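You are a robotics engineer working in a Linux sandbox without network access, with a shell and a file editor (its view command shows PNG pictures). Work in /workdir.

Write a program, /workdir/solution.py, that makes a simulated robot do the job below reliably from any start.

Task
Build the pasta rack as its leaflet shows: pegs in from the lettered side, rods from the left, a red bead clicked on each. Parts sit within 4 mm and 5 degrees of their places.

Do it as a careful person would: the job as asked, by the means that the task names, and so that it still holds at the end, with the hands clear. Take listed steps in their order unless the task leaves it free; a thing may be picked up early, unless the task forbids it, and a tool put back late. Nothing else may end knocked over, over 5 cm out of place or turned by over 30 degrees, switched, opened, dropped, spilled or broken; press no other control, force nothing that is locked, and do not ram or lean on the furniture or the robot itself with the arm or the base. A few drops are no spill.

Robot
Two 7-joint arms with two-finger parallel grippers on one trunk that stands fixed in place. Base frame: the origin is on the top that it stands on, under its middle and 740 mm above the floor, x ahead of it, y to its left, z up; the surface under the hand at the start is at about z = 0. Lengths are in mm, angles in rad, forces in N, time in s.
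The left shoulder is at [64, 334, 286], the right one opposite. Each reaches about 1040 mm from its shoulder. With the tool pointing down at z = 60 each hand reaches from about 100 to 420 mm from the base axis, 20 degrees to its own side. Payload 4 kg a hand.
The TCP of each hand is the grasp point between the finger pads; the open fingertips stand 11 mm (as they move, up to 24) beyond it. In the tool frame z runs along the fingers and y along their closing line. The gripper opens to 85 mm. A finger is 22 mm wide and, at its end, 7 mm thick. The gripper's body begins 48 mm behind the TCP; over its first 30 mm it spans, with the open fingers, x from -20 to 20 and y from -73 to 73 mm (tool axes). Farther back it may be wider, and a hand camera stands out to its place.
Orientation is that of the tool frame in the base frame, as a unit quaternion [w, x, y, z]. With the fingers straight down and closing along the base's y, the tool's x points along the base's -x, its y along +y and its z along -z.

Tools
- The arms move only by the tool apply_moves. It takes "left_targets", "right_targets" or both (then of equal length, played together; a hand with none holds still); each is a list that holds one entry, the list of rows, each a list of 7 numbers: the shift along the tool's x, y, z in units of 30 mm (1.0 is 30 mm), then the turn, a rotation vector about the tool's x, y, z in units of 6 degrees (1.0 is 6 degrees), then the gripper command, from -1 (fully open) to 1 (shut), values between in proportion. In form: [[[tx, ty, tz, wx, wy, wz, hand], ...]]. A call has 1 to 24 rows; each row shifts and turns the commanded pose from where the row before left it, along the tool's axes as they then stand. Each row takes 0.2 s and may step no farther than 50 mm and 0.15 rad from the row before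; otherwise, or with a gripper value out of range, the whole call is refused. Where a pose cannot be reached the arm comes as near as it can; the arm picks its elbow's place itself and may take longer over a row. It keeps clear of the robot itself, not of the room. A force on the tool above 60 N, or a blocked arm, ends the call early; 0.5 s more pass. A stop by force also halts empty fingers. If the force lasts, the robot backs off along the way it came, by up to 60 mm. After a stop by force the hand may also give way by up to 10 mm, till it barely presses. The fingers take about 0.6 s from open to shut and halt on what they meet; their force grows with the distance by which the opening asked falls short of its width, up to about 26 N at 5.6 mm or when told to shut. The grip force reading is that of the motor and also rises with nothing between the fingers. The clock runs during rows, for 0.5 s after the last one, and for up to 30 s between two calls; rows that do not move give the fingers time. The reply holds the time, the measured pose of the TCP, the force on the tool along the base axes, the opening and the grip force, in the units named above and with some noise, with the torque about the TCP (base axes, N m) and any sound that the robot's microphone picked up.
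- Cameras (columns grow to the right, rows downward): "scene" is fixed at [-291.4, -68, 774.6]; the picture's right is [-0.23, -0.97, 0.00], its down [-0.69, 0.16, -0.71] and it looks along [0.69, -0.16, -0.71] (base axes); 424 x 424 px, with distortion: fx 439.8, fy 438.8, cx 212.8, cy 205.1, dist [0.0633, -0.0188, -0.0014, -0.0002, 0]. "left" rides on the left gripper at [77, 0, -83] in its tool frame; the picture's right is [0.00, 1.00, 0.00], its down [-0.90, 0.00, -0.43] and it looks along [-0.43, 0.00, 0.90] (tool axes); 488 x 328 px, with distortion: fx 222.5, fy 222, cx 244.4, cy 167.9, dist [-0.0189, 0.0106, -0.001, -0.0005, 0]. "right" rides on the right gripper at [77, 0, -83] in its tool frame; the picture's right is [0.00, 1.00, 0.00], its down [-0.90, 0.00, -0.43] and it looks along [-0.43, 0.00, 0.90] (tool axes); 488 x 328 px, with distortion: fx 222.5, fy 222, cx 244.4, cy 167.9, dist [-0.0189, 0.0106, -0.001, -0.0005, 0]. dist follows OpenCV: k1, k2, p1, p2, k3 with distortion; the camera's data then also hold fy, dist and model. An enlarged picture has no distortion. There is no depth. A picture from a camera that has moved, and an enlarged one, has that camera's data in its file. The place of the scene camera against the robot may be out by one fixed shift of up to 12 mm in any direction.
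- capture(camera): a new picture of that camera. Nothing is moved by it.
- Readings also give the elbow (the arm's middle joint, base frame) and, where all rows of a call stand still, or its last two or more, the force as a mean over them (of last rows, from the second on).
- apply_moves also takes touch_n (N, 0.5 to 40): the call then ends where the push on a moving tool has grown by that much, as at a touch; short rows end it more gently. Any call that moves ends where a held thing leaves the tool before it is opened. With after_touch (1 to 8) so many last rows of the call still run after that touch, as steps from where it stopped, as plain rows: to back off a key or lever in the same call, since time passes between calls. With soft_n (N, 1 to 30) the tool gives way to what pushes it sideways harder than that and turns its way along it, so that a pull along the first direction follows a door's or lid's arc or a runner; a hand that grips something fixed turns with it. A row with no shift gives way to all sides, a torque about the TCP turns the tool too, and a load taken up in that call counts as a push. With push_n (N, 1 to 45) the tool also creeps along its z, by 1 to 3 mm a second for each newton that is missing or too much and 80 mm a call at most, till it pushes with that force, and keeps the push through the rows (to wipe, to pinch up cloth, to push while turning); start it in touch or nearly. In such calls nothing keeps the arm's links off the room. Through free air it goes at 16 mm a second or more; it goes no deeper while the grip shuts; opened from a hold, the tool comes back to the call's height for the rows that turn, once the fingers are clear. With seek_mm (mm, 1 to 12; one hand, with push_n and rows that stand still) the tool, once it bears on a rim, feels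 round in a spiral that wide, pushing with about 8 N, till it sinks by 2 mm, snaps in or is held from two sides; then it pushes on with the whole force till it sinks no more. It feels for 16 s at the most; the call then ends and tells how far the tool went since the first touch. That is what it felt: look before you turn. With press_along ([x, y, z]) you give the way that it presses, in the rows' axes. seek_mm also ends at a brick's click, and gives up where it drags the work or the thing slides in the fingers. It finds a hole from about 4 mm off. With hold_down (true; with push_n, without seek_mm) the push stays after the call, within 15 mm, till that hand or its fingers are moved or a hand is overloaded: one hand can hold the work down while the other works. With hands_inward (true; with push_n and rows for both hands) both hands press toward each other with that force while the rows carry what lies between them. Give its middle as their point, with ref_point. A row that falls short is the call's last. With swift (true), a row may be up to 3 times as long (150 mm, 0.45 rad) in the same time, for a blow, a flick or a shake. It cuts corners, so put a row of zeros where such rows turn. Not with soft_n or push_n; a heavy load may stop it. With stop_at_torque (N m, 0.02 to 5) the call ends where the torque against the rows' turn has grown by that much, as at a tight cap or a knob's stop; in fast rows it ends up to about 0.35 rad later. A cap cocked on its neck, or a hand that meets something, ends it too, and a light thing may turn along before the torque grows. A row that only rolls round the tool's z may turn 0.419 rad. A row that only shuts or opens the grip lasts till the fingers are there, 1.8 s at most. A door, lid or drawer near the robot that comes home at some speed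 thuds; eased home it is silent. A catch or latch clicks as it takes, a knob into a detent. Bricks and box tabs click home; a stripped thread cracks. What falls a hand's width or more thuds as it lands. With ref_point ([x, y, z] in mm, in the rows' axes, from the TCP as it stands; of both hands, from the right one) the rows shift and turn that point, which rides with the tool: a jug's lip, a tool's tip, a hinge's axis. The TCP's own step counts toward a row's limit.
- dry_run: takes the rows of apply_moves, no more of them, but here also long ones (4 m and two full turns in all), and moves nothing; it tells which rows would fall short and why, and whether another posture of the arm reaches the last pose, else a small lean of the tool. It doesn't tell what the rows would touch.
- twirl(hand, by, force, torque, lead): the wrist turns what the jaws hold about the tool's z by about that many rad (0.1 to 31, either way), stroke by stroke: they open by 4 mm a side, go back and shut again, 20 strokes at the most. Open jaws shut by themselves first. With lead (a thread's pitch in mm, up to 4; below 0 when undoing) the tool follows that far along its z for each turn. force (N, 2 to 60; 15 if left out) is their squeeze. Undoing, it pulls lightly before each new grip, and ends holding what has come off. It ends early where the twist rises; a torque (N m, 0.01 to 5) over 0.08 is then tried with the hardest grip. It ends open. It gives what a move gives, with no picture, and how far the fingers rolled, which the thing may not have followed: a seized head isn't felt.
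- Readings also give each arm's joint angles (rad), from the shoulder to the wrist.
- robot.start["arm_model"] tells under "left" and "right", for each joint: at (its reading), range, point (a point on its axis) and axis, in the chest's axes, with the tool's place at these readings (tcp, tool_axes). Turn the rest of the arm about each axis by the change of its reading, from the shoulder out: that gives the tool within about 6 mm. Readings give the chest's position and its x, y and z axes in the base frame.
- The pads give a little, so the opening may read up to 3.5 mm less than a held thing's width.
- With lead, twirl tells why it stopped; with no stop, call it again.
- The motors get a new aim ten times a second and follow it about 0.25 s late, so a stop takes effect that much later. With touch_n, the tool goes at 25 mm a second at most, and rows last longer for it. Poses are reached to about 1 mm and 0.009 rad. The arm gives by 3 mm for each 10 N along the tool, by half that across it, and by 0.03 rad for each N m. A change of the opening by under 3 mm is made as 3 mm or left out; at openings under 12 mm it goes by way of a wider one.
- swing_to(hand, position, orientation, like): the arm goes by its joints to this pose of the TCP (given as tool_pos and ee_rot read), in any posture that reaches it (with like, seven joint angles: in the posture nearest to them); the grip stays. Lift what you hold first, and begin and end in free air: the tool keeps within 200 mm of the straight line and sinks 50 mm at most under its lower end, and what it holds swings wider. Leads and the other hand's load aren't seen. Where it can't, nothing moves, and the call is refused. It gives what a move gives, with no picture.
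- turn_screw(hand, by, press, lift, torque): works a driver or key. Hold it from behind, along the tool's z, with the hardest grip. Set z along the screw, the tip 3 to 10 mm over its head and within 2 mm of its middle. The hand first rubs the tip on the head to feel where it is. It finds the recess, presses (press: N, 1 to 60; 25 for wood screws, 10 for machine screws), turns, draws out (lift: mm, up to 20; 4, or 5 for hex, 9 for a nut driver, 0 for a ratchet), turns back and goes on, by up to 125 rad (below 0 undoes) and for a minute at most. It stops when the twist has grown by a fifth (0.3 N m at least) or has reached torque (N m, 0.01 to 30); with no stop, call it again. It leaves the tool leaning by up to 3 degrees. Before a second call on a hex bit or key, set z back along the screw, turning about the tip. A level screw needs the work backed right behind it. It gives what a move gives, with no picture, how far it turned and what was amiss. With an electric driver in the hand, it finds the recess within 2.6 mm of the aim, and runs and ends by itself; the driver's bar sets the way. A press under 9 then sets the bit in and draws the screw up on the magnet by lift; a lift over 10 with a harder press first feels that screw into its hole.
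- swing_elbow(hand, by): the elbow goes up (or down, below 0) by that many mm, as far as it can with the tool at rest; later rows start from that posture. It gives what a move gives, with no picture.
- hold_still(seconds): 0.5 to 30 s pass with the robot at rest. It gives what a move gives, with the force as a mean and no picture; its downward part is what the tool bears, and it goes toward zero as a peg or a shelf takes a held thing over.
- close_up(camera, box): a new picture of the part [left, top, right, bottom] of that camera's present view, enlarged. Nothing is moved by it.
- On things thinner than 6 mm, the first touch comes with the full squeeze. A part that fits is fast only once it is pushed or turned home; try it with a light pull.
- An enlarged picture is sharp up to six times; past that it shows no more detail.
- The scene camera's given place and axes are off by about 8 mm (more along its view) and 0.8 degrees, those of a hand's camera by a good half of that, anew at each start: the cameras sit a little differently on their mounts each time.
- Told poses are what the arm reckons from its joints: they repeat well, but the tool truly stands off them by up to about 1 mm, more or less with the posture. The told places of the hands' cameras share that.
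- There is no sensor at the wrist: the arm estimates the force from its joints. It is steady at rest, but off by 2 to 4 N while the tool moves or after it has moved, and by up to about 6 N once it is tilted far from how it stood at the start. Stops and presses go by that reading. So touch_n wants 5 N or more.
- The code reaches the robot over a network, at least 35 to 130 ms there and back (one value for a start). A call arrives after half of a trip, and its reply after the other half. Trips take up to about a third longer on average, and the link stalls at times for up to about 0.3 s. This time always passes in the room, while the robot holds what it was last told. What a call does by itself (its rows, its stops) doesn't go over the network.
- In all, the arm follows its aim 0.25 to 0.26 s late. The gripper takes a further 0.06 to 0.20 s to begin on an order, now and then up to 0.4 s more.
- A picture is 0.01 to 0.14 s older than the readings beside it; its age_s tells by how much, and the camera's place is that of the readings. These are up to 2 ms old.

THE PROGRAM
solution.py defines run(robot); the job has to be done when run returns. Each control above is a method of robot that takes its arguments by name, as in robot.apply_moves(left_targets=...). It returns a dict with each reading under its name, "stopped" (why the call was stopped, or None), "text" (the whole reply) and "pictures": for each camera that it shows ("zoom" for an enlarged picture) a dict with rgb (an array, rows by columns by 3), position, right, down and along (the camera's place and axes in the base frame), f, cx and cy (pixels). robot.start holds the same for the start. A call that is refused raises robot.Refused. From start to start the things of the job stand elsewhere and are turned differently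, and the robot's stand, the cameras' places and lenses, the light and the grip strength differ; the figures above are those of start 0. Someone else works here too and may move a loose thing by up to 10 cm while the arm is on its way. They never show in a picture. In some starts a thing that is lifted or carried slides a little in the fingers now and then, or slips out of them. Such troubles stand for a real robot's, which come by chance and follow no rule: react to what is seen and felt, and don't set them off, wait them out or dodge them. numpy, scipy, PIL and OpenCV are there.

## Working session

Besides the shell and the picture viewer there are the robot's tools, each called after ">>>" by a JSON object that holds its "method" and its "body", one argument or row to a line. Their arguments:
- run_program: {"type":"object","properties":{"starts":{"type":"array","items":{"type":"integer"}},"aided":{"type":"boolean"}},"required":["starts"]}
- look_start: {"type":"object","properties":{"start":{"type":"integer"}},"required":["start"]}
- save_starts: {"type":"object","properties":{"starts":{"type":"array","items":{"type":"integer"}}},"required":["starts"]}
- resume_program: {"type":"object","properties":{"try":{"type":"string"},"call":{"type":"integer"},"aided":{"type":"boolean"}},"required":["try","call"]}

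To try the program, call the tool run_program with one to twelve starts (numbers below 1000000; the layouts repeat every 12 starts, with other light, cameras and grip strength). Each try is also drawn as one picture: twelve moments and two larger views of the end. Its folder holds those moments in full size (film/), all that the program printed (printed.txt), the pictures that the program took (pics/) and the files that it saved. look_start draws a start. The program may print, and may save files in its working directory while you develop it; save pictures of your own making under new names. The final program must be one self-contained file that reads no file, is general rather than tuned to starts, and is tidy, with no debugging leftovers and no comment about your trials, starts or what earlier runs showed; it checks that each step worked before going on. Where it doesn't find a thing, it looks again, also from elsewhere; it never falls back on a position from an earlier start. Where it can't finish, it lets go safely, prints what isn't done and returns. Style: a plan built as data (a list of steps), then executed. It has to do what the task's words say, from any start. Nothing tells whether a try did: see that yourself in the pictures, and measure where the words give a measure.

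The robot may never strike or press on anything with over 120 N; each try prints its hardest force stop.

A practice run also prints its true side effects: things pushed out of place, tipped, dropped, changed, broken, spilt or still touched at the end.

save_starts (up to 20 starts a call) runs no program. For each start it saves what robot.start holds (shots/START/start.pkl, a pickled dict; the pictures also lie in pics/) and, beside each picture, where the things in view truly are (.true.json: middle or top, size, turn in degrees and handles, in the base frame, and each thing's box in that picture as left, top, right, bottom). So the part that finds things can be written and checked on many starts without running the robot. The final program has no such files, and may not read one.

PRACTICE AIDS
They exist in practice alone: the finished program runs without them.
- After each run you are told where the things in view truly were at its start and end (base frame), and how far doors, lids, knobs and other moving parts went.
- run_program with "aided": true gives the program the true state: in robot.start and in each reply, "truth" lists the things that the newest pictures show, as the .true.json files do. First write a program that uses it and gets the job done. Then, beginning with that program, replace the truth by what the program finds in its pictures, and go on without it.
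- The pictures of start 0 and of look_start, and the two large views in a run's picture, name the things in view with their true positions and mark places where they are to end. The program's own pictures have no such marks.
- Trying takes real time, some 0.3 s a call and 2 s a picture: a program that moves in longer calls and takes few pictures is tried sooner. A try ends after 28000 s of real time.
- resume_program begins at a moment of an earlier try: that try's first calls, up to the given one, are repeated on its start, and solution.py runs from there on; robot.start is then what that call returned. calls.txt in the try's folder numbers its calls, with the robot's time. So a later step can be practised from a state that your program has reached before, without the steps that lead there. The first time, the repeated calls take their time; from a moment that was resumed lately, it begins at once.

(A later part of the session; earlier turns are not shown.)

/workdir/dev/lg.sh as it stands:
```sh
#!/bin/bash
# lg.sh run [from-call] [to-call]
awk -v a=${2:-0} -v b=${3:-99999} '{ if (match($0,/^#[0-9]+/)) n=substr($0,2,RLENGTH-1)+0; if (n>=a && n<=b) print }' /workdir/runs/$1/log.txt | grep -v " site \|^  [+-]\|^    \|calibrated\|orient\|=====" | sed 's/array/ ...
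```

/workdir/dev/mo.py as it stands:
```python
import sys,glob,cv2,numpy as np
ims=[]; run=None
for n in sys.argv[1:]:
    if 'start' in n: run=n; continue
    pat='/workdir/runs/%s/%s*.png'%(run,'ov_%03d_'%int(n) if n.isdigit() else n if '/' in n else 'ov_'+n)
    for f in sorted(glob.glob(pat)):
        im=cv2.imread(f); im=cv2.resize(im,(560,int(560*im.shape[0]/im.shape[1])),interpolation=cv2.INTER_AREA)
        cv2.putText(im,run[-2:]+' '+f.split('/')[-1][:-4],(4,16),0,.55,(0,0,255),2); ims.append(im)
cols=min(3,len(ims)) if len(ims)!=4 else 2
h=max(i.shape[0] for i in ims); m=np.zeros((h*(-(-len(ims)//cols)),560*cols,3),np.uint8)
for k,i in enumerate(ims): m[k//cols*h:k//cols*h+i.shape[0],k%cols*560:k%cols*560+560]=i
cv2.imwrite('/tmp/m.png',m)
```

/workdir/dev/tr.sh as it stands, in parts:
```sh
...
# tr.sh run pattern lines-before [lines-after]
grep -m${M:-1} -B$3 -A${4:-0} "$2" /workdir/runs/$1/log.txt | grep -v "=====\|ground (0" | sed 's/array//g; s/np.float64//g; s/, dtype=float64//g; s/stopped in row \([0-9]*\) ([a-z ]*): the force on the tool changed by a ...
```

>>> {"method": "run_program", "body": {
  "starts": [84,85,86,87,88,89,90,91,92,93,94,95]
}}

```text
start 84: the program ran to its end; ended at 3342 s after 2041 calls; force stops 0; side effects: none; picture: runs/046_start84/film.png
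truly, at the start (base frame, mm): rack foot middle [345.0, -319.0, 27.0], turned -145.0 degrees; rack post middle [796.0, -339.0, 9.0], turned 130.0 degrees; cross bar middle [607.0, -434.0, 22.0], turned 23.0 degrees; locking peg middle [681.0, -564.0, 8.0], turned -40.0 degrees; rack post middle [765.0, -438.0, 9.0], turned 148.0 degrees; cross bar middle [889.0, -305.0, 22.0], turned -126.0 degrees; locking peg middle [768.0, -606.0, 8.0], turned -24.0 degrees; drying rod middle [123.0, -183.0, 19.0], turned 53.0 degrees; drying rod middle [151.0, -146.0, 19.0], turned 53.0 degrees; drying rod middle [179.0, -110.0, 19.0], turned 53.0 degrees; drying rod middle [207.0, -73.0, 19.0], turned 53.0 degrees; drying rod middle [234.0, -37.0, 19.0], turned 53.0 degrees; end bead middle [445.0, -444.0, 11.0], turned 88.0 degrees; end bead middle [500.0, -481.0, 11.0], turned -86.0 degrees; end bead middle [541.0, -509.0, 11.0], turned -122.0 degrees; end bead middle [390.0, -616.0, 11.0], turned 0.0 degrees
truly, at the end (base frame, mm): rack foot middle [363.0, -283.0, 27.0], turned 58.0 degrees; rack post middle [422.0, -186.0, 135.0], turned -122.0 degrees; cross bar middle [304.0, -378.0, 254.0], turned -122.0 degrees; locking peg middle [314.0, -387.0, 39.0], turned 60.0 degrees; rack post middle [303.0, -379.0, 135.0], turned -122.0 degrees; cross bar middle [421.0, -188.0, 254.0], turned -121.0 degrees; drying rod middle [436.0, -331.0, 262.0], turned -32.0 degrees; drying rod middle [361.0, -286.0, 262.0], turned 148.0 degrees; drying rod middle [289.0, -235.0, 262.0], turned 148.0 degrees; drying rod middle [322.0, -265.0, 262.0], turned 148.0 degrees; drying rod middle [398.0, -309.0, 262.0], turned 148.0 degrees; end bead middle [511.0, -210.0, 262.0], turned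 149.0 degrees; end bead middle [435.0, -164.0, 262.0], turned -32.0 degrees; end bead middle [364.0, -113.0, 262.0], turned -32.0 degrees; end bead middle [397.0, -144.0, 262.0], turned -32.0 degrees; end bead middle [473.0, -187.0, 262.0], turned -32.0 degrees
right post: a part slipped out of the fingers
right cross bar: no bar can be brought to its seat
bead 2: no bead can be brought to its seat
bead 4: the left arm was stopped on its way: stopped (left hand): the held thing left the tool; the commanded pose is now the measured one
bead 4: the left arm was stopped on its way: stopped (left hand): the held thing left the tool; the commanded pose is now the measured one
bead 4: the left arm was stopped on its way: stopped (left hand): the held thing left the tool; the commanded pose is now the measured one
The rack is built.
t=3342 calls 2037 cpu 553

start 85: the program ran to its end; ended at 1644 s after 1130 calls; force stops 0; side effects: none; picture: runs/046_start85/film.png
truly, at the start (base frame, mm): rack foot middle [321.0, 212.0, 27.0], turned 2.0 degrees; rack post middle [595.0, -193.0, 9.0], turned 117.0 degrees; cross bar middle [394.0, -129.0, 22.0], turned -3.0 degrees; locking peg middle [237.0, -266.0, 8.0], turned -107.0 degrees; rack post middle [465.0, -157.0, 9.0], turned 84.0 degrees; cross bar middle [191.0, -44.0, 22.0], turned 96.0 degrees; locking peg middle [380.0, -276.0, 8.0], turned -114.0 degrees; drying rod middle [199.0, 485.0, 19.0], turned -9.0 degrees; drying rod middle [245.0, 478.0, 19.0], turned -9.0 degrees; drying rod middle [290.0, 471.0, 19.0], turned -9.0 degrees; drying rod middle [335.0, 463.0, 19.0], turned -9.0 degrees; drying rod middle [381.0, 456.0, 19.0], turned -9.0 degrees; end bead middle [154.0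, 76.0, 11.0], turned -164.0 degrees; end bead middle [134.0, -102.0, 11.0], turned 157.0 degrees; end bead middle [267.0, -115.0, 11.0], turned -62.0 degrees; end bead middle [141.0, -166.0, 11.0], turned -160.0 degrees
truly, at the end (base frame, mm): rack foot middle [364.0, 117.0, 27.0], turned -82.0 degrees; rack post middle [381.0, 4.0, 135.0], turned 98.0 degrees; cross bar middle [348.0, 230.0, 254.0], turned 99.0 degrees; locking peg middle [368.0, 2.0, 39.0], turned -82.0 degrees; rack post middle [347.0, 231.0, 135.0], turned 98.0 degrees; cross bar middle [381.0, 4.0, 254.0], turned -81.0 degrees; locking peg middle [335.0, 229.0, 39.0], turned -81.0 degrees; drying rod middle [408.0, 126.0, 262.0], turned -172.0 degrees; drying rod middle [364.0, 119.0, 262.0], turned -172.0 degrees; drying rod middle [451.0, 132.0, 262.0], turned 9.0 degrees; drying rod middle [276.0, 106.0, 262.0], turned -172.0 degrees; drying rod middle [320.0, 112.0, 262.0], turned -172.0 degrees; end bead middle [297.0, -36.0, 262.0], turned -172.0 degrees; end bead middle [385.0, -22.0, 262.0], turned -171.0 degrees; end bead middle [340.0, -29.0, 262.0], turned 8.0 degrees; end bead middle [428.0, -16.0, 262.0], turned -172.0 degrees
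foot: something unknown lies in the hand's way
foot: the bar has shifted in the fingers
left peg: the peg is not where it was
left peg: something unknown lies in the hand's way
The rack is built.
t=1644 calls 1128 cpu 348

start 86: the program ran to its end; ended at 1570 s after 1051 calls; force stops 0; side effects: none; picture: runs/046_start86/film.png
truly, at the start (base frame, mm): rack foot middle [175.0, 62.0, 27.0], turned 102.0 degrees; rack post middle [523.0, -202.0, 9.0], turned 106.0 degrees; cross bar middle [388.0, -260.0, 22.0], turned -3.0 degrees; locking peg middle [186.0, -421.0, 8.0], turned -123.0 degrees; rack post middle [445.0, -300.0, 9.0], turned 90.0 degrees; cross bar middle [310.0, -248.0, 22.0], turned -170.0 degrees; locking peg middle [285.0, -442.0, 8.0], turned -89.0 degrees; drying rod middle [186.0, 454.0, 19.0], turned -21.0 degrees; drying rod middle [229.0, 437.0, 19.0], turned -21.0 degrees; drying rod middle [272.0, 420.0, 19.0], turned -21.0 degrees; drying rod middle [314.0, 404.0, 19.0], turned -21.0 degrees; drying rod middle [357.0, 387.0, 19.0], turned -21.0 degrees; end bead middle [228.0, -138.0, 11.0], turned -109.0 degrees; end bead middle [132.0, -155.0, 11.0], turned -39.0 degrees; end bead middle [212.0, -266.0, 11.0], turned 127.0 degrees; end bead middle [30.0, -232.0, 11.0], turned -62.0 degrees
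truly, at the end (base frame, mm): rack foot middle [393.0, 27.0, 27.0], turned -91.0 degrees; rack post middle [394.0, 141.0, 135.0], turned 89.0 degrees; cross bar middle [394.0, 141.0, 254.0], turned -91.0 degrees; locking peg middle [379.0, -87.0, 39.0], turned -92.0 degrees; rack post middle [392.0, -88.0, 135.0], turned 89.0 degrees; cross bar middle [392.0, -88.0, 254.0], turned -91.0 degrees; locking peg middle [381.0, 142.0, 39.0], turned -91.0 degrees; drying rod middle [437.0, 28.0, 262.0], turned -1.0 degrees; drying rod middle [393.0, 29.0, 262.0], turned -1.0 degrees; drying rod middle [480.0, 27.0, 262.0], turned -1.0 degrees; drying rod middle [349.0, 30.0, 262.0], turned 179.0 degrees; drying rod middle [304.0, 31.0, 262.0], turned 179.0 degrees; end bead middle [303.0, -112.0, 262.0], turned 179.0 degrees; end bead middle [435.0, -114.0, 262.0], turned -1.0 degrees; end bead middle [347.0, -113.0, 262.0], turned 179.0 degrees; end bead middle [479.0, -116.0, 262.0], turned -1.0 degrees
bead 5: bead 5 has shifted in the fingers
The rack is built.
t=1570 calls 1048 cpu 274

start 87: the program ran to its end; ended at 1522 s after 1063 calls; force stops 0; side effects: none; picture: runs/046_start87/film.png
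truly, at the start (base frame, mm): rack foot middle [286.0, 206.0, 27.0], turned 19.0 degrees; rack post middle [543.0, -147.0, 9.0], turned 108.0 degrees; cross bar middle [385.0, -182.0, 22.0], turned 4.0 degrees; locking peg middle [308.0, -264.0, 8.0], turned -77.0 degrees; rack post middle [450.0, -240.0, 9.0], turned 88.0 degrees; cross bar middle [323.0, -126.0, 22.0], turned 0.0 degrees; locking peg middle [270.0, -336.0, 8.0], turned -123.0 degrees; drying rod middle [229.0, 479.0, 19.0], turned 2.0 degrees; drying rod middle [275.0, 481.0, 19.0], turned 2.0 degrees; drying rod middle [321.0, 483.0, 19.0], turned 2.0 degrees; drying rod middle [367.0, 485.0, 19.0], turned 2.0 degrees; drying rod middle [413.0, 487.0, 19.0], turned 2.0 degrees; end bead middle [222.0, -37.0, 11.0], turned -134.0 degrees; end bead middle [197.0, -118.0, 11.0], turned -104.0 degrees; end bead middle [276.0, -104.0, 11.0], turned -155.0 degrees; end bead middle [107.0, -162.0, 11.0], turned 143.0 degrees
truly, at the end (base frame, mm): rack foot middle [333.0, 149.0, 27.0], turned -90.0 degrees; rack post middle [332.0, 262.0, 135.0], turned 90.0 degrees; cross bar middle [332.0, 260.0, 254.0], turned -91.0 degrees; locking peg middle [322.0, 34.0, 39.0], turned -90.0 degrees; rack post middle [334.0, 34.0, 135.0], turned 90.0 degrees; cross bar middle [334.0, 34.0, 254.0], turned 90.0 degrees; locking peg middle [319.0, 264.0, 39.0], turned -90.0 degrees; drying rod middle [333.0, 152.0, 262.0], turned 1.0 degrees; drying rod middle [377.0, 150.0, 262.0], turned 1.0 degrees; drying rod middle [421.0, 147.0, 262.0], turned 1.0 degrees; drying rod middle [245.0, 151.0, 262.0], turned -180.0 degrees; drying rod middle [289.0, 149.0, 262.0], turned 1.0 degrees; end bead middle [335.0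, 9.0, 262.0], turned 1.0 degrees; end bead middle [247.0, 8.0, 262.0], turned 1.0 degrees; end bead middle [291.0, 6.0, 262.0], turned -179.0 degrees; end bead middle [422.0, 4.0, 262.0], turned -179.0 degrees
left post: a part slipped out of the fingers
left post: something unknown lies in the hand's way
right post: the foot is not where it was
right post: the right post does not go in
The rack is built.
t=1522 calls 1062 cpu 286

start 88: the program ran to its end; ended at 1375 s after 900 calls; force stops 0; side effects: none; picture: runs/046_start88/film.png
truly, at the start (base frame, mm): rack foot middle [282.0, 183.0, 27.0], turned 16.0 degrees; rack post middle [528.0, -208.0, 9.0], turned 101.0 degrees; cross bar middle [390.0, -105.0, 22.0], turned 1.0 degrees; locking peg middle [306.0, -298.0, 8.0], turned -86.0 degrees; rack post middle [443.0, -210.0, 9.0], turned 89.0 degrees; cross bar middle [310.0, -152.0, 22.0], turned -5.0 degrees; locking peg middle [260.0, -360.0, 8.0], turned -83.0 degrees; drying rod middle [169.0, 493.0, 19.0], turned 9.0 degrees; drying rod middle [214.0, 500.0, 19.0], turned 9.0 degrees; drying rod middle [260.0, 507.0, 19.0], turned 9.0 degrees; drying rod middle [305.0, 514.0, 19.0], turned 9.0 degrees; drying rod middle [351.0, 521.0, 19.0], turned 9.0 degrees; end bead middle [172.0, 1.0, 11.0], turned 11.0 degrees; end bead middle [237.0, -43.0, 11.0], turned -21.0 degrees; end bead middle [125.0, -43.0, 11.0], turned -134.0 degrees; end bead middle [171.0, -147.0, 11.0], turned -18.0 degrees
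truly, at the end (base frame, mm): rack foot middle [368.0, 173.0, 27.0], turned -82.0 degrees; rack post middle [352.0, 286.0, 135.0], turned 98.0 degrees; cross bar middle [385.0, 59.0, 254.0], turned 98.0 degrees; locking peg middle [372.0, 58.0, 39.0], turned -82.0 degrees; rack post middle [385.0, 59.0, 135.0], turned 98.0 degrees; cross bar middle [352.0, 284.0, 254.0], turned -83.0 degrees; locking peg middle [339.0, 285.0, 39.0], turned -82.0 degrees; drying rod middle [367.0, 176.0, 262.0], turned 8.0 degrees; drying rod middle [411.0, 178.0, 262.0], turned 8.0 degrees; drying rod middle [455.0, 184.0, 262.0], turned 8.0 degrees; drying rod middle [325.0, 171.0, 262.0], turned 8.0 degrees; drying rod middle [281.0, 163.0, 262.0], turned -172.0 degrees; end bead middle [345.0, 29.0, 262.0], turned 8.0 degrees; end bead middle [301.0, 21.0, 262.0], turned -172.0 degrees; end bead middle [387.0, 35.0, 262.0], turned -172.0 degrees; end bead middle [432.0, 37.0, 262.0], turned 8.0 degrees
The rack is built.
t=1375 calls 900 cpu 274

start 89: the program ran to its end; ended at 1991 s after 1244 calls; force stops 0; side effects: none; picture: runs/046_start89/film.png
truly, at the start (base frame, mm): rack foot middle [284.0, 451.0, 27.0], turned 3.0 degrees; rack post middle [604.0, 25.0, 9.0], turned 52.0 degrees; cross bar middle [331.0, 246.0, 22.0], turned 20.0 degrees; locking peg middle [260.0, -4.0, 8.0], turned -124.0 degrees; rack post middle [398.0, 4.0, 9.0], turned 79.0 degrees; cross bar middle [453.0, -228.0, 22.0], turned 86.0 degrees; locking peg middle [245.0, -162.0, 8.0], turned -111.0 degrees; drying rod middle [199.0, 764.0, 19.0], turned -22.0 degrees; drying rod middle [242.0, 747.0, 19.0], turned -22.0 degrees; drying rod middle [285.0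, 730.0, 19.0], turned -22.0 degrees; drying rod middle [328.0, 713.0, 19.0], turned -22.0 degrees; drying rod middle [371.0, 697.0, 19.0], turned -22.0 degrees; end bead middle [249.0, 234.0, 11.0], turned 134.0 degrees; end bead middle [244.0, 116.0, 11.0], turned -106.0 degrees; end bead middle [198.0, 87.0, 11.0], turned -75.0 degrees; end bead middle [148.0, -5.0, 11.0], turned -121.0 degrees
truly, at the end (base frame, mm): rack foot middle [355.0, 324.0, 27.0], turned -78.0 degrees; rack post middle [332.0, 436.0, 135.0], turned 102.0 degrees; cross bar middle [333.0, 434.0, 254.0], turned -79.0 degrees; locking peg middle [319.0, 435.0, 39.0], turned -79.0 degrees; rack post middle [378.0, 212.0, 135.0], turned 102.0 degrees; cross bar middle [378.0, 212.0, 254.0], turned -78.0 degrees; locking peg middle [366.0, 209.0, 39.0], turned -79.0 degrees; drying rod middle [355.0, 324.0, 262.0], turned 12.0 degrees; drying rod middle [312.0, 315.0, 262.0], turned 12.0 degrees; drying rod middle [441.0, 341.0, 262.0], turned 12.0 degrees; drying rod middle [398.0, 333.0, 262.0], turned 12.0 degrees; drying rod middle [269.0, 307.0, 262.0], turned 12.0 degrees; end bead middle [298.0, 167.0, 262.0], turned 12.0 degrees; end bead middle [340.0, 175.0, 262.0], turned 11.0 degrees; end bead middle [384.0, 184.0, 262.0], turned 11.0 degrees; end bead middle [427.0, 193.0, 262.0], turned -169.0 degrees
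bead 1: bead 1 has shifted in the fingers
bead 1: the bead has not stayed where it was put
The rack is built.
t=1991 calls 1242 cpu 387

start 90: the program ran to its end; ended at 1471 s after 996 calls; force stops 0; side effects: none; picture: runs/046_start90/film.png
truly, at the start (base frame, mm): rack foot middle [206.0, 55.0, 27.0], turned 108.0 degrees; rack post middle [492.0, -290.0, 9.0], turned 91.0 degrees; cross bar middle [583.0, -330.0, 22.0], turned 164.0 degrees; locking peg middle [359.0, -301.0, 8.0], turned -77.0 degrees; rack post middle [445.0, -300.0, 9.0], turned 90.0 degrees; cross bar middle [375.0, -143.0, 22.0], turned -12.0 degrees; locking peg middle [366.0, -399.0, 8.0], turned -113.0 degrees; drying rod middle [152.0, 410.0, 19.0], turned 5.0 degrees; drying rod middle [197.0, 414.0, 19.0], turned 5.0 degrees; drying rod middle [243.0, 418.0, 19.0], turned 5.0 degrees; drying rod middle [289.0, 422.0, 19.0], turned 5.0 degrees; drying rod middle [335.0, 426.0, 19.0], turned 5.0 degrees; end bead middle [255.0, -172.0, 11.0], turned -137.0 degrees; end bead middle [187.0, -147.0, 11.0], turned -73.0 degrees; end bead middle [124.0, -201.0, 11.0], turned 60.0 degrees; end bead middle [228.0, -318.0, 11.0], turned -8.0 degrees
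truly, at the end (base frame, mm): rack foot middle [363.0, -5.0, 27.0], turned -92.0 degrees; rack post middle [359.0, -120.0, 135.0], turned -92.0 degrees; cross bar middle [367.0, 107.0, 254.0], turned -92.0 degrees; locking peg middle [347.0, -119.0, 39.0], turned -93.0 degrees; rack post middle [367.0, 109.0, 135.0], turned 88.0 degrees; cross bar middle [360.0, -120.0, 254.0], turned 87.0 degrees; locking peg middle [354.0, 111.0, 39.0], turned -92.0 degrees; drying rod middle [407.0, -6.0, 262.0], turned -2.0 degrees; drying rod middle [364.0, -5.0, 262.0], turned 178.0 degrees; drying rod middle [451.0, -8.0, 262.0], turned -2.0 degrees; drying rod middle [319.0, -3.0, 262.0], turned 178.0 degrees; drying rod middle [275.0, -1.0, 262.0], turned 178.0 degrees; end bead middle [314.0, -146.0, 262.0], turned -2.0 degrees; end bead middle [402.0, -149.0, 262.0], turned 178.0 degrees; end bead middle [447.0, -151.0, 262.0], turned -2.0 degrees; end bead middle [359.0, -148.0, 262.0], turned -2.0 degrees
foot: the fingers met something on their way to the bar
foot: the right arm was stopped on its way: stopped (right hand): the held thing left the tool; the commanded pose is now the measured one
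The rack is built.
t=1471 calls 996 cpu 294

start 91: the program ran to its end; ended at 2140 s after 1388 calls; force stops 0; side effects: none; picture: runs/046_start91/film.png
truly, at the start (base frame, mm): rack foot middle [258.0, 317.0, 27.0], turned -92.0 degrees; rack post middle [555.0, 18.0, 9.0], turned 79.0 degrees; cross bar middle [251.0, 22.0, 22.0], turned 3.0 degrees; locking peg middle [257.0, -132.0, 8.0], turned -110.0 degrees; rack post middle [359.0, -11.0, 9.0], turned 103.0 degrees; cross bar middle [223.0, -289.0, 22.0], turned 60.0 degrees; locking peg middle [190.0, -196.0, 8.0], turned -92.0 degrees; drying rod middle [172.0, 680.0, 19.0], turned -1.0 degrees; drying rod middle [217.0, 679.0, 19.0], turned -1.0 degrees; drying rod middle [263.0, 678.0, 19.0], turned -1.0 degrees; drying rod middle [309.0, 677.0, 19.0], turned -1.0 degrees; drying rod middle [355.0, 676.0, 19.0], turned -1.0 degrees; end bead middle [121.0, 186.0, 11.0], turned -178.0 degrees; end bead middle [173.0, 103.0, 11.0], turned 11.0 degrees; end bead middle [51.0, 85.0, 11.0], turned -31.0 degrees; end bead middle [146.0, 48.0, 11.0], turned -134.0 degrees
truly, at the end (base frame, mm): rack foot middle [327.0, 297.0, 27.0], turned -88.0 degrees; rack post middle [323.0, 411.0, 135.0], turned 92.0 degrees; cross bar middle [323.0, 410.0, 254.0], turned 92.0 degrees; locking peg middle [310.0, 411.0, 39.0], turned -89.0 degrees; rack post middle [331.0, 182.0, 135.0], turned 92.0 degrees; cross bar middle [331.0, 183.0, 254.0], turned 92.0 degrees; locking peg middle [319.0, 182.0, 39.0], turned -88.0 degrees; drying rod middle [327.0, 297.0, 262.0], turned 2.0 degrees; drying rod middle [283.0, 296.0, 262.0], turned 2.0 degrees; drying rod middle [416.0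, 300.0, 262.0], turned 2.0 degrees; drying rod middle [370.0, 301.0, 262.0], turned 2.0 degrees; drying rod middle [240.0, 294.0, 262.0], turned 2.0 degrees; end bead middle [332.0, 154.0, 262.0], turned 2.0 degrees; end bead middle [245.0, 151.0, 262.0], turned 2.0 degrees; end bead middle [289.0, 153.0, 262.0], turned -178.0 degrees; end bead middle [421.0, 158.0, 262.0], turned 2.0 degrees
left post: a part slipped out of the fingers
left peg: something unknown lies in the hand's way
right peg: no peg can be brought to its seat
bead 1: the right arm was stopped on its way: stopped (right hand): the held thing left the tool; the commanded pose is now the measured one
bead 2: bead 2 has shifted in the fingers
bead 2: the bead has not stayed where it was put
bead 5: the right arm was stopped on its way: stopped (right hand): the held thing left the tool; the commanded pose is now the measured one
The rack is built.
t=2140 calls 1381 cpu 376

start 92: the program ran to its end; ended at 3469 s after 2241 calls; force stops 0; side effects: pr bead1 on the floor; picture: runs/046_start92/film.png
truly, at the start (base frame, mm): rack foot middle [244.0, 258.0, 27.0], turned -95.0 degrees; rack post middle [548.0, -122.0, 9.0], turned 64.0 degrees; cross bar middle [422.0, 229.0, 22.0], turned 159.0 degrees; locking peg middle [348.0, -132.0, 8.0], turned -77.0 degrees; rack post middle [426.0, -57.0, 9.0], turned 90.0 degrees; cross bar middle [167.0, -139.0, 22.0], turned 27.0 degrees; locking peg middle [404.0, -233.0, 8.0], turned -61.0 degrees; drying rod middle [178.0, 594.0, 19.0], turned 16.0 degrees; drying rod middle [222.0, 607.0, 19.0], turned 16.0 degrees; drying rod middle [266.0, 619.0, 19.0], turned 16.0 degrees; drying rod middle [310.0, 632.0, 19.0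], turned 16.0 degrees; drying rod middle [354.0, 645.0, 19.0], turned 16.0 degrees; end bead middle [257.0, 62.0, 11.0], turned -104.0 degrees; end bead middle [64.0, 108.0, 11.0], turned 113.0 degrees; end bead middle [173.0, 34.0, 11.0], turned -102.0 degrees; end bead middle [260.0, -91.0, 11.0], turned -71.0 degrees
truly, at the end (base frame, mm): rack foot middle [266.0, 267.0, 27.0], turned -89.0 degrees; rack post middle [265.0, 381.0, 135.0], turned 91.0 degrees; cross bar middle [265.0, 379.0, 254.0], turned 90.0 degrees; locking peg middle [252.0, 382.0, 39.0], turned -90.0 degrees; rack post middle [268.0, 152.0, 135.0], turned 90.0 degrees; cross bar middle [268.0, 152.0, 254.0], turned 90.0 degrees; locking peg middle [256.0, 152.0, 39.0], turned -89.0 degrees; drying rod middle [310.0, 266.0, 262.0], turned 1.0 degrees; drying rod middle [222.0, 267.0, 262.0], turned 1.0 degrees; drying rod middle [354.0, 269.0, 262.0], turned 1.0 degrees; drying rod middle [178.0, 268.0, 262.0], turned 1.0 degrees; drying rod middle [266.0, 267.0, 262.0], turned 1.0 degrees; end bead middle [268.0, 124.0, 262.0], turned 1.0 degrees; end bead middle [313.0, 123.0, 262.0], turned -179.0 degrees; end bead middle [224.0, 124.0, 262.0], turned -180.0 degrees; end bead middle [180.0, 125.0, 262.0], turned 3.0 degrees
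bead 4: the right arm was stopped on its way: stopped (right hand): the held thing left the tool; the commanded pose is now the measured one
bead 4: the right arm was stopped on its way: stopped (right hand): the held thing left the tool; the commanded pose is now the measured one
bead 4: the fingers did not get hold of the bead
bead 4: no way to the seat of the bead 4
bead 4: no way to the seat of the bead 4
bead 4: a part slipped out of the fingers
bead 5: no bead is to be found
bead 5: no bead is to be found
bead 5: no bead is to be found
bead 5: no bead is to be found
bead 5: no bead is to be found
bead 5: no bead is to be found
bead 5: no bead is to be found
bead 5: no bead is to be found
Not done: bead 5, last look
t=3469 calls 2241 cpu 415

start 93: the program ran to its end; ended at 1452 s after 971 calls; force stops 0; side effects: none; picture: runs/046_start93/film.png
truly, at the start (base frame, mm): rack foot middle [265.0, 173.0, 27.0], turned 14.0 degrees; rack post middle [573.0, -194.0, 9.0], turned 117.0 degrees; cross bar middle [334.0, -158.0, 22.0], turned -8.0 degrees; locking peg middle [314.0, -295.0, 8.0], turned -98.0 degrees; rack post middle [428.0, -71.0, 9.0], turned 79.0 degrees; cross bar middle [111.0, -107.0, 22.0], turned -5.0 degrees; locking peg middle [314.0, -367.0, 8.0], turned -60.0 degrees; drying rod middle [166.0, 546.0, 19.0], turned -18.0 degrees; drying rod middle [209.0, 532.0, 19.0], turned -18.0 degrees; drying rod middle [253.0, 518.0, 19.0], turned -18.0 degrees; drying rod middle [297.0, 504.0, 19.0], turned -18.0 degrees; drying rod middle [341.0, 490.0, 19.0], turned -18.0 degrees; end bead middle [218.0, 16.0, 11.0], turned 28.0 degrees; end bead middle [164.0, -100.0, 11.0], turned -64.0 degrees; end bead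 middle [301.0, -5.0, 11.0], turned 62.0 degrees; end bead middle [257.0, -152.0, 11.0], turned 57.0 degrees
truly, at the end (base frame, mm): rack foot middle [329.0, 176.0, 27.0], turned -79.0 degrees; rack post middle [308.0, 289.0, 135.0], turned 100.0 degrees; cross bar middle [308.0, 288.0, 254.0], turned -80.0 degrees; locking peg middle [296.0, 287.0, 39.0], turned -79.0 degrees; rack post middle [351.0, 64.0, 135.0], turned 101.0 degrees; cross bar middle [351.0, 64.0, 254.0], turned 100.0 degrees; locking peg middle [339.0, 62.0, 39.0], turned -79.0 degrees; drying rod middle [373.0, 186.0, 262.0], turned 11.0 degrees; drying rod middle [242.0, 163.0, 262.0], turned -170.0 degrees; drying rod middle [416.0, 193.0, 262.0], turned 11.0 degrees; drying rod middle [329.0, 178.0, 262.0], turned -169.0 degrees; drying rod middle [286.0, 171.0, 262.0], turned -169.0 degrees; end bead middle [312.0, 30.0, 262.0], turned 11.0 degrees; end bead middle [399.0, 45.0, 262.0], turned 11.0 degrees; end bead middle [355.0, 38.0, 262.0], turned -169.0 degrees; end bead middle [268.0, 22.0, 262.0], turned 10.0 degrees
bead 5: the right arm was stopped on its way: stopped (right hand): the held thing left the tool; the commanded pose is now the measured one
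The rack is built.
t=1452 calls 970 cpu 266

start 94: the program ran to its end; ended at 1497 s after 964 calls; force stops 0; side effects: none; picture: runs/046_start94/film.png
truly, at the start (base frame, mm): rack foot middle [283.0, 58.0, 27.0], turned -94.0 degrees; rack post middle [521.0, -237.0, 9.0], turned 92.0 degrees; cross bar middle [393.0, -183.0, 22.0], turned 2.0 degrees; locking peg middle [249.0, -380.0, 8.0], turned -95.0 degrees; rack post middle [460.0, -289.0, 9.0], turned 92.0 degrees; cross bar middle [334.0, -255.0, 22.0], turned -6.0 degrees; locking peg middle [324.0, -465.0, 8.0], turned -72.0 degrees; drying rod middle [257.0, 393.0, 19.0], turned 0.0 degrees; drying rod middle [303.0, 392.0, 19.0], turned 0.0 degrees; drying rod middle [349.0, 392.0, 19.0], turned 0.0 degrees; drying rod middle [395.0, 392.0, 19.0], turned 0.0 degrees; drying rod middle [441.0, 392.0, 19.0], turned 0.0 degrees; end bead middle [257.0, -128.0, 11.0], turned -57.0 degrees; end bead middle [88.0, -181.0, 11.0], turned -26.0 degrees; end bead middle [146.0, -208.0, 11.0], turned -114.0 degrees; end bead middle [142.0, -350.0, 11.0], turned -123.0 degrees
truly, at the end (base frame, mm): rack foot middle [306.0, 51.0, 27.0], turned -94.0 degrees; rack post middle [299.0, -64.0, 135.0], turned -94.0 degrees; cross bar middle [299.0, -63.0, 254.0], turned 86.0 degrees; locking peg middle [286.0, -63.0, 39.0], turned -94.0 degrees; rack post middle [314.0, 165.0, 135.0], turned 86.0 degrees; cross bar middle [314.0, 163.0, 254.0], turned -94.0 degrees; locking peg middle [302.0, 167.0, 39.0], turned -94.0 degrees; drying rod middle [351.0, 48.0, 262.0], turned 176.0 degrees; drying rod middle [307.0, 51.0, 262.0], turned 176.0 degrees; drying rod middle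 [394.0, 45.0, 262.0], turned -4.0 degrees; drying rod middle [219.0, 57.0, 262.0], turned 176.0 degrees; drying rod middle [263.0, 54.0, 262.0], turned 176.0 degrees; end bead middle [341.0, -95.0, 262.0], turned -4.0 degrees; end bead middle [385.0, -98.0, 262.0], turned 177.0 degrees
rod 5: not in its seat: rod 5
The rack is built.
t=1496 calls 963 cpu 297

start 95: the program ran to its end; ended at 2188 s after 1377 calls; force stops 0; side effects: none; picture: runs/046_start95/film.png
truly, at the start (base frame, mm): rack foot middle [299.0, 212.0, 27.0], turned -29.0 degrees; rack post middle [291.0, -256.0, 9.0], turned 29.0 degrees; cross bar middle [184.0, -64.0, 22.0], turned -47.0 degrees; locking peg middle [35.0, -154.0, 8.0], turned -135.0 degrees; rack post middle [168.0, -165.0, 9.0], turned 48.0 degrees; cross bar middle [98.0, -20.0, 22.0], turned -39.0 degrees; locking peg middle [18.0, -205.0, 8.0], turned -156.0 degrees; drying rod middle [477.0, 547.0, 19.0], turned -60.0 degrees; drying rod middle [500.0, 507.0, 19.0], turned -60.0 degrees; drying rod middle [523.0, 467.0, 19.0], turned -60.0 degrees; drying rod middle [546.0, 427.0, 19.0], turned -60.0 degrees; drying rod middle [568.0, 387.0, 19.0], turned -60.0 degrees; end bead middle [133.0, 135.0, 11.0], turned -154.0 degrees; end bead middle [43.0, 118.0, 11.0], turned 158.0 degrees; end bead middle [30.0, 173.0, 11.0], turned -134.0 degrees; end bead middle [96.0, 72.0, 11.0], turned 175.0 degrees
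truly, at the end (base frame, mm): rack foot middle [338.0, 206.0, 27.0], turned -82.0 degrees; rack post middle [353.0, 92.0, 135.0], turned 98.0 degrees; cross bar middle [322.0, 318.0, 254.0], turned 97.0 degrees; locking peg middle [340.0, 90.0, 39.0], turned -83.0 degrees; rack post middle [322.0, 319.0, 135.0], turned -82.0 degrees; cross bar middle [353.0, 92.0, 254.0], turned -83.0 degrees; locking peg middle [309.0, 318.0, 39.0], turned -83.0 degrees; drying rod middle [250.0, 196.0, 262.0], turned 8.0 degrees; drying rod middle [294.0, 201.0, 262.0], turned 8.0 degrees; drying rod middle [424.0, 218.0, 262.0], turned 8.0 degrees; drying rod middle [337.0, 207.0, 262.0], turned 8.0 degrees; drying rod middle [382.0, 212.0, 262.0], turned 8.0 degrees; end bead middle [268.0, 55.0, 262.0], turned -172.0 degrees; end bead middle [313.0, 59.0, 262.0], turned -172.0 degrees; end bead middle [357.0, 65.0, 262.0], turned -172.0 degrees; end bead middle [400.0, 71.0, 262.0], turned -172.0 degrees
bead 1: something unknown lies in the hand's way
The rack is built.
t=2188 calls 1373 cpu 508
```

```bash
cd /workdir; ls runs/046_start88 | grep -v "^ov_"; ls runs/046_start88/film | tail -5; ls runs/046_start88/pics | tail -4; head -c 700 shots/0/pics/*scene.true.json 2>/dev/null || ls shots | head -3; grep "seated" runs/046_start88/log.txt | tail -14 | sed 's/array//g' | cut -c1-170
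```

```text
calls.txt
ck
film
film.png
log.txt
pics
printed.txt
solution.py
start.pkl
07_598s.png
08_820s.png
09_1009s.png
10_1179s.png
11_1375s.png
948_zoom.json
948_zoom.png
952_zoom.json
952_zoom.png
{"time_s": 0.0, "things": [{"name": "rack foot", "centre": [345.0, -319.0, 27.0], "size": [300.0, 130.0, 54.0], "yaw": -145.0, "tilt": 0, "foot_top_z": [0.0, 54.0], "box": [192, 182, 303, 281]}, {"name": "rack post", "centre": [796.0, -339.0, 9.0], "size": [18.0, 30.0, 230.0], "yaw": 130.0, "tilt": 90, "foot_top_z": [0.0, 18.0], "box": [193, 100, 244, 142]}, {"name": "cross bar", "centre": [607.0, -434.0, 22.0], "size": [28.0, 210.0, 43.0], "yaw": 23.0, "tilt": 0, "foot_top_z": [0.0, 43.0], "box": [235, 128, 301, 172]}, {"name": "locking peg", "centre": [681.0, -564.0, 8.0], "size": [16.0, 16.0, 78.0], "yaw": -40.0, "tilt": 90, "foot_top_z": [-1.0, 17.0], "box": [289, 128, 316, 138]}, {"name#758 seated rod 3 (True, ([ 1.38,  0.77, -0.84,  0.43, -0.15,  0.01]), ([ 0.44, -2.54,  0.94, -0.04, -0.06,  0.01]))
#808 seated bead 3 (True, ([-1.  ,  1.12,  0.24,  0.19, -0.13, -0.  ]), ([-0.25,  0.53, -1.24, -0.76,  0.26, -0.  ]))
#809 seated rod 4 (True, ([-2.  , -0.94, -6.58,  0.07,  0.76, -0.01]), ([-2.88, -5.87, -4.1 , -0.88,  1.13, -0.02]))
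#846 seated bead 4 (True, ([-2.28,  2.26,  0.97, -0.01,  0.02, -0.  ]), ([-2.94,  1.9 ,  2.15, -1.05,  0.01, -0.  ]))
#847 seated rod 5 (True, ([-1.67,  0.07, -4.03,  0.22,  0.87, -0.03]), ([-2.04, -5.04, -1.32, -0.81,  0.77, -0.04]))
#882 seated bead 5 (True, ([-2.68, -0.17,  2.65,  0.02,  0.1 , -0.  ]), ([-2.95,  0.41,  5.05, -0.87,  0.14, -0.  ]))
#884 seated bead 5 (True, ([-2.25,  0.28,  1.37,  0.  ,  0.06,  0.  ]), ([-2.52,  0.46,  3.77, -0.16,  0.1 , -0.  ]))
#885 seated bead 4 (True, ([ 1.28,  0.04, -1.61, -0.01, -0.07, -0.  ]), ([ 1.22,  0.2 ,  0.07, -0.17,  0.06, -0.  ]))
#886 seated bead 3 (True, ([-0.91,  0.51, -1.27,  0.15, -0.05,  0.  ]), ([-0.77,  0.66, -0.31, -0.  ,  0.18, -0.  ]))
#887 seated bead 2 (True, ([-1.65, -0.73, -1.35,  0.17, -0.09,  0.  ]), ([-1.31, -0.59, -1.11,  0.01,  0.22, -0.  ]))
#888 seated bead 1 (None, ([-0.84, -0.5 ,  1.91, -0.28, -0.41, -0.  ]), ([-0.26, -0.36,  1.42, -0.43, -0.01,  0.  ]))
#892 seated bead 1 (True, ([-1.29, -0.92, -1.61,  0.22, -0.28, -0.  ]), ([-0.74, -0.78, -2.09,  0.06,  0.13, -0.  ]))
#893 seated right peg (True, ([ 0.01, -0.16,  0.27, -0.  ,  0.02, -0.  ]), ([ 0.01, -0.16,  0.27, -0.  ,  0.02, -0.  ]))
#897 seated left peg (True, ([-0.68, -1.66,  0.44, -0.68,  0.33, -0.  ]), ([-0.68, -1.66,  0.44, -0.68,  0.33, -0.  ]))
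```

```bash
cd /workdir; grep -n "slip at\|TROUBLE\|STEP bead\|fetch bead\| move \|+ bead\|study\|adopt\|dead end" runs/046_start92/log.txt | sed 's/array//g; s/np.float64//g' | cut -c1-150 | sed -n '1,48p'; grep -h "slip at" runs/04[56]_start*/log.txt | sed 's/array//g' | tr '\n' ' '
```

```text
27:  + bead mid [ 65.4 108.   10.5] yaw 0.0 mark 1.89 score 0.95 sup 0.94 0.95
28:  + bead mid [174.7  34.   10.5] yaw 0.0 mark 1.88 score 0.97 sup 0.91 0.91
29:  + bead mid [262.1 -91.4  10.5] yaw 0.0 mark 1.83 score 0.93 sup 0.92 0.88
30:  + bead mid [258.4  62.3  10.5] yaw 0.0 mark 1.82 score 0.95 sup 0.89 0.86
31:  + bead mid [ 258.  -192.7   10.5] yaw 0.0 mark 1.82 score 0.97 sup 0.88 0.82
47:#112 move ('foot', 'right', 0, ([245., 258.,  27.]), ([270., 270.,  27.]))
414:#671 STEP bead 1 click 1096.4
419:#674 fetch bead 1 ('right', 38, ([ 4., -7., 28.]), ([ 258., -193.,   10.]))
444:#716 STEP bead 2 click 1160.6
449:#717 fetch bead 2 ('right', 27, ([ 1., -7., 29.]), ([262., -91.,  10.]))
474:#752 STEP bead 3 click 1207.0
479:#753 fetch bead 3 ('right', 27, ([ 4., -7., 29.]), ([258.,  62.,  10.]))
502:#789 STEP bead 4 click 1255.9
507:#790 fetch bead 4 ('right', 15, ([ 1., -4., 29.]), ([ 65., 108.,  10.]))
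513:#819 slip at [113.  42. 258.]
514:#819 TROUBLE the right arm was stopped on its way: stopped (right hand): the held thing left the tool; the commanded pose is now the measured one
540:#917 adopt bead 4 False
542:#917 STEP bead 4 click 1453.6
547:#918 fetch bead 4 ('right', 15, ([ 1., -4., 29.]), ([175.,  34.,  10.]))
553:#932 slip at [393.  75.  95.]
554:#932 TROUBLE the right arm was stopped on its way: stopped (right hand): the held thing left the tool; the commanded pose is now the measured one
555:  + bead mid [490.6 163.5  10.5] yaw 0.0 mark 1.85 score 0.94 sup 0.92 0.89
582:#1039 adopt bead 4 False
584:#1039 STEP bead 4 click 1639.3
589:#1048 study ((0.9694324115260375), ([491.08, 162.98,   0.  ,   0.  ,   0.  ,   0.  ]))
591:#1048 move ('bead', 'left', 45, ([491., 163.,  10.]), ([420., -90.,  11.]))
595:#1056 TROUBLE the fingers did not get hold of the bead
596:  + bead mid [431.  192.1  10.5] yaw 0.0 mark 1.88 score 0.97 sup 0.93 0.90
623:#1158 adopt bead 4 False
625:#1158 STEP bead 4 click 1825.2
630:#1168 study ((0.9728613128734112), ([431.84, 192.65,   0.  ,   0.  ,   0.  ,   0.  ]))
632:#1168 move ('bead', 'left', 45, ([432., 193.,  10.]), ([330., -45.,  11.]))
641:#1189 fetch bead 4 ('right', 0, ([15.,  0., 12.]), ([332., -43.,  11.]))
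647:#1202 TROUBLE no way to the seat of the bead 4
680:#1345 adopt bead 4 False
682:#1345 STEP bead 4 click 2102.5
687:#1356 study ((0.9338648872860895), ([345.61, -36.71,  11.  ,  24.57, -87.54,  24.57]))
691:#1369 fetch bead 4 ('right', 0, ([15.,  0., 12.]), ([338., -43.,  11.]))
697:#1380 TROUBLE no way to the seat of the bead 4
699:#1383 slip at [([331., -44.,  76.])]
700:#1383 TROUBLE a part slipped out of the fingers
701:  + bead mid [402.3 132.8  10.5] yaw 0.0 mark 1.70 score 0.97 sup 0.83 0.63
730:#1474 adopt bead 4 False
732:#1474 STEP bead 4 click 2302.3
737:#1489 study ((0.9681059433149144), ([394.72, 139.13,  11.  , 104.7 , -37.14, 104.7 ]))
741:#1499 fetch bead 4 ('right', 15, ([17., -0., 16.]), ([402., 135.,  11.]))
766:#1539 STEP bead 5 click 2410.8
771:#1540 TROUBLE no bead is to be found
#143 slip at [([331., 246., 110.])] #1132 slip at [475.  77.  77.] #295 slip at [([207., 395.,  51.])] #434 slip at [([ 392., -181.,  111.])] #898 slip at [ 118. -203.  158.] #988 slip at [ 283. -184.  202.] #221 slip at [ 270. -217.   94.] #858 slip at [339.  31. 297.] #232 slip at [([ 783., -323.,   93.])] #1581 slip at [ 730. -364.  303.] #1675 slip at [ 701. -381.  234.] #1795 slip at [312. -26. 263.] #137 slip at [([ 541., -141.,   97.])] #169 slip at [358. -97. 123.] #194 slip at [([550.,  -5.,  97.])] #889 slip at [194. -34. 118.] #1270 slip at [244. -56.  93.] #819 slip at [113.  42. 258.] #932 slip at [393.  75.  95.] #1383 slip at [([331., -44.,  76.])] #875 slip at [275. -95. 106.] 
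```

```bash
cd /workdir; W=140 dev/lg.sh 046_start92 1168 1215 | head -24;  W=140 dev/lg.sh 046_start92 1356 1383 | head; for r in 046_start84 046_start91 046_start93 045_start74 045_start75 045_start76 045_start77 045_start78 045_start80 045_start81 045_start82; do grep -A40 "slip at" runs/$r/log.txt | grep "slip at\|+ bead" | sed 's/array//g' | cut -c1-45 | tr '\n' ' '; done
```

```text
#1168 study ((0.9728613128734112), ([431.84, 192.65, 0. , 0. , 0. , 0. ]))
#1168 move ('bead', 'left', 45, ([432., 193., 10.]), ([330., -45., 11.]))
#1173 measure bead sup 0.98 0.96 n 97 [-1.91 -2.37 0. 0. 0. 0. ] 
#1174 ground (0, '')
#1177 grip t=1855.0 pos [422.2 177. 26.8] F [-0.7 -1.2 -2.2] open 21.5 32.4 
#1179 lifted t=1857.7 pos [422.3 176.7 96.8] F [-0.2 0.6 -5.1] open 21.5 32.8 
#1180 held bead sup 0.96 0.92 n 33 [-0.13 -0.04 0.28 -0. 0.05 0.01] 
#1184 ground (0, '')
#1186 put 0.3 t=1872.8 pos [343.7 -37.4 27.1] F [-0.1 1.6 3. ] open 21.5 32.5 
#1189 measure bead sup 0.86 0.74 n 78 [ 1.6 1.89 0. 0. 0. -0.27] 
#1189 fetch bead 4 ('right', 0, ([15., 0., 12.]), ([332., -43., 11.]))
#1195 measure bead sup 0.94 0.90 n 95 [-0.12 -1.37 -0. 0. 0. 0.01] 
#1196 ground (0, '')
#1199 grip t=1893.8 pos [328.3 -45.6 26.4] F [-1. -0.7 -0.9] open 21.5 33.5 
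#1201 lifted t=1896.5 pos [328.1 -45.4 96.3] F [-2.4 -0.7 -1.7] open 21.5 32.6 
#1202 held bead sup 1.00 1.00 n 44 [-2.79 0.07 3.32 -0. -0.52 0. ] WIDE
#1202 TROUBLE no way to the seat of the bead 4
#1204 ground (0, '')
#1206 put -0.7 t=1904.0 pos [331.5 -43.9 28.5] F [-1.7 -1. -0.6] open 21.5 32.4 
#1209 measure bead sup 0.96 0.93 n 95 [ 6.81 2.61 -0. 0. 0. 0.78] WIDE
#1356 study ((0.9338648872860895), ([345.61, -36.71, 11. , 24.57, -87.54, 24.57]))
#1369 fetch bead 4 ('right', 0, ([15., 0., 12.]), ([338., -43., 11.]))
#1373 measure bead sup 0.94 0.90 n 95 [-0.87 0.49 -0. 0. 0. 0.54] 
#1374 ground (0, '')
#1377 grip t=2158.2 pos [332.8 -43.6 25.9] F [-0.7 0. -0.3] open 21.5 32.6 
#1379 lifted t=2160.9 pos [332.8 -43.4 96.5] F [-2. 0.5 -1.8] open 21.5 32.6 
#1380 held bead sup 1.00 1.00 n 44 [-2.52 0.05 3.24 0. -0.49 -0.02] WIDE
#1380 TROUBLE no way to the seat of the bead 4
#1382 ground (0, '')
#1383 slip at [([331., -44., 76.])]
#232 slip at [([ 783., -323.,   93.])] #1581 slip at [ 730. -364.  303.]   + bead mid [ 434.2 -318.3   11. ] yaw -152. #1675 slip at [ 701. -381.  234.]   + bead mid [ 626.5 -482.9   11. ] yaw -114. #1795 slip at [312. -26. 263.]   + bead mid [ 346.  -118.4   10.5] yaw 0.0 m #194 slip at [([550.,  -5.,  97.])] #889 slip at [194. -34. 118.]   + bead mid [ 167.6 -170.3   10.5] yaw 0.0 m #1270 slip at [244. -56.  93.]   + bead mid [259.2 -71.8  10.5] yaw 0.0 mark #875 slip at [275. -95. 106.]   + bead mid [276.5 -98.7  10.5] yaw 0.0 mark #143 slip at [([331., 246., 110.])] #1132 slip at [475.  77.  77.]   + bead mid [347.2  88.3  10.5] yaw -0.0 mar #295 slip at [([207., 395.,  51.])] #434 slip at [([ 392., -181.,  111.])] #898 slip at [ 118. -203.  158.]   + bead mid [ 168.1 -202.    10.5] yaw -0.0  #988 slip at [ 283. -184.  202.]   + bead mid [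 136.9 -130.9   10.5] yaw 0.0 m 
```

```bash
cd /workdir; python dev/mo.py 046_start92 1195 1202 1380 1507; grep -h "held bead" runs/046_start92/log.txt | tail -4; grep -n "bead" src/b_shapes*.py | head -20; grep -h "held bead" runs/04[56]_start*/log.txt | grep WIDE | cut -c1-100 | head -30
```

```text
#1202 held bead sup 1.00 1.00 n 44 [-2.79  0.07  3.32 -0.   -0.52  0.  ] WIDE
#1380 held bead sup 1.00 1.00 n 44 [-2.52  0.05  3.24  0.   -0.49 -0.02] WIDE
#1515 held bead sup 1.00 0.99 n 31 [-2.73  0.14  3.8  -0.01  0.01 -0.02] WIDE
#1528 held bead sup 1.00 1.00 n 31 [-0.14  0.08 -0.07 -0.01 -0.   -0.02] 
src/b_shapes2.py:42:def bead_shape():
src/b_shapes2.py:43:    """A bead along z, with its origin in the mouth of its hole."""
src/b_shapes2.py:68:SHAPES = {"foot": foot_shape(), "post": post_shape(), "bar": bar_shape(), "bead": bead_shape(),
#877 held bead sup 1.00 1.00 n 28 [-0.91  0.07  0.14  0.   -1.66 -0.  ] WIDE
#928 held bead sup 0.99 0.97 n 58 [10.67  0.34 -7.58 -0.02 -0.07 -0.05] WIDE
#125 held bead sup 1.00 1.00 n 32 [-0.92 -0.23  8.59  0.01 -0.01  0.  ] WIDE
#1497 held bead sup 1.00 1.00 n 28 [-0.62  0.05  0.78  0.   -2.46 -0.  ] WIDE
#1674 held bead sup 1.00 0.99 n 28 [-1.72  0.08  0.33  0.   -3.44 -0.  ] WIDE
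#873 held bead sup 0.99 0.99 n 30 [-0.6  -0.65  1.14 -0.02 -2.77  0.01] WIDE
#898 held bead sup 0.99 0.99 n 60 [-0.43 -0.15  0.1  -0.   -0.68  0.  ] WIDE
#931 held bead sup 0.97 0.95 n 64 [  5.06   0.01   0.4    0.   -26.18   0.01] WIDE
#1020 held bead sup 1.00 1.00 n 29 [-0.62  0.24  0.8   0.    2.85  0.  ] WIDE
#728 held bead sup 1.00 0.99 n 60 [-1.84  0.08  2.58 -0.01  0.01  0.  ] WIDE
#906 held bead sup 0.91 0.77 n 52 [-22.67   0.53   6.73  -0.02  -0.04   0.  ] WIDE
#1048 held bead sup 0.80 0.71 n 49 [-20.23   0.06   3.12  -0.01   0.05   0.  ] WIDE
#1202 held bead sup 1.00 1.00 n 44 [-2.79  0.07  3.32 -0.   -0.52  0.  ] WIDE
#1380 held bead sup 1.00 1.00 n 44 [-2.52  0.05  3.24  0.   -0.49 -0.02] WIDE
#1515 held bead sup 1.00 0.99 n 31 [-2.73  0.14  3.8  -0.01  0.01 -0.02] WIDE
```

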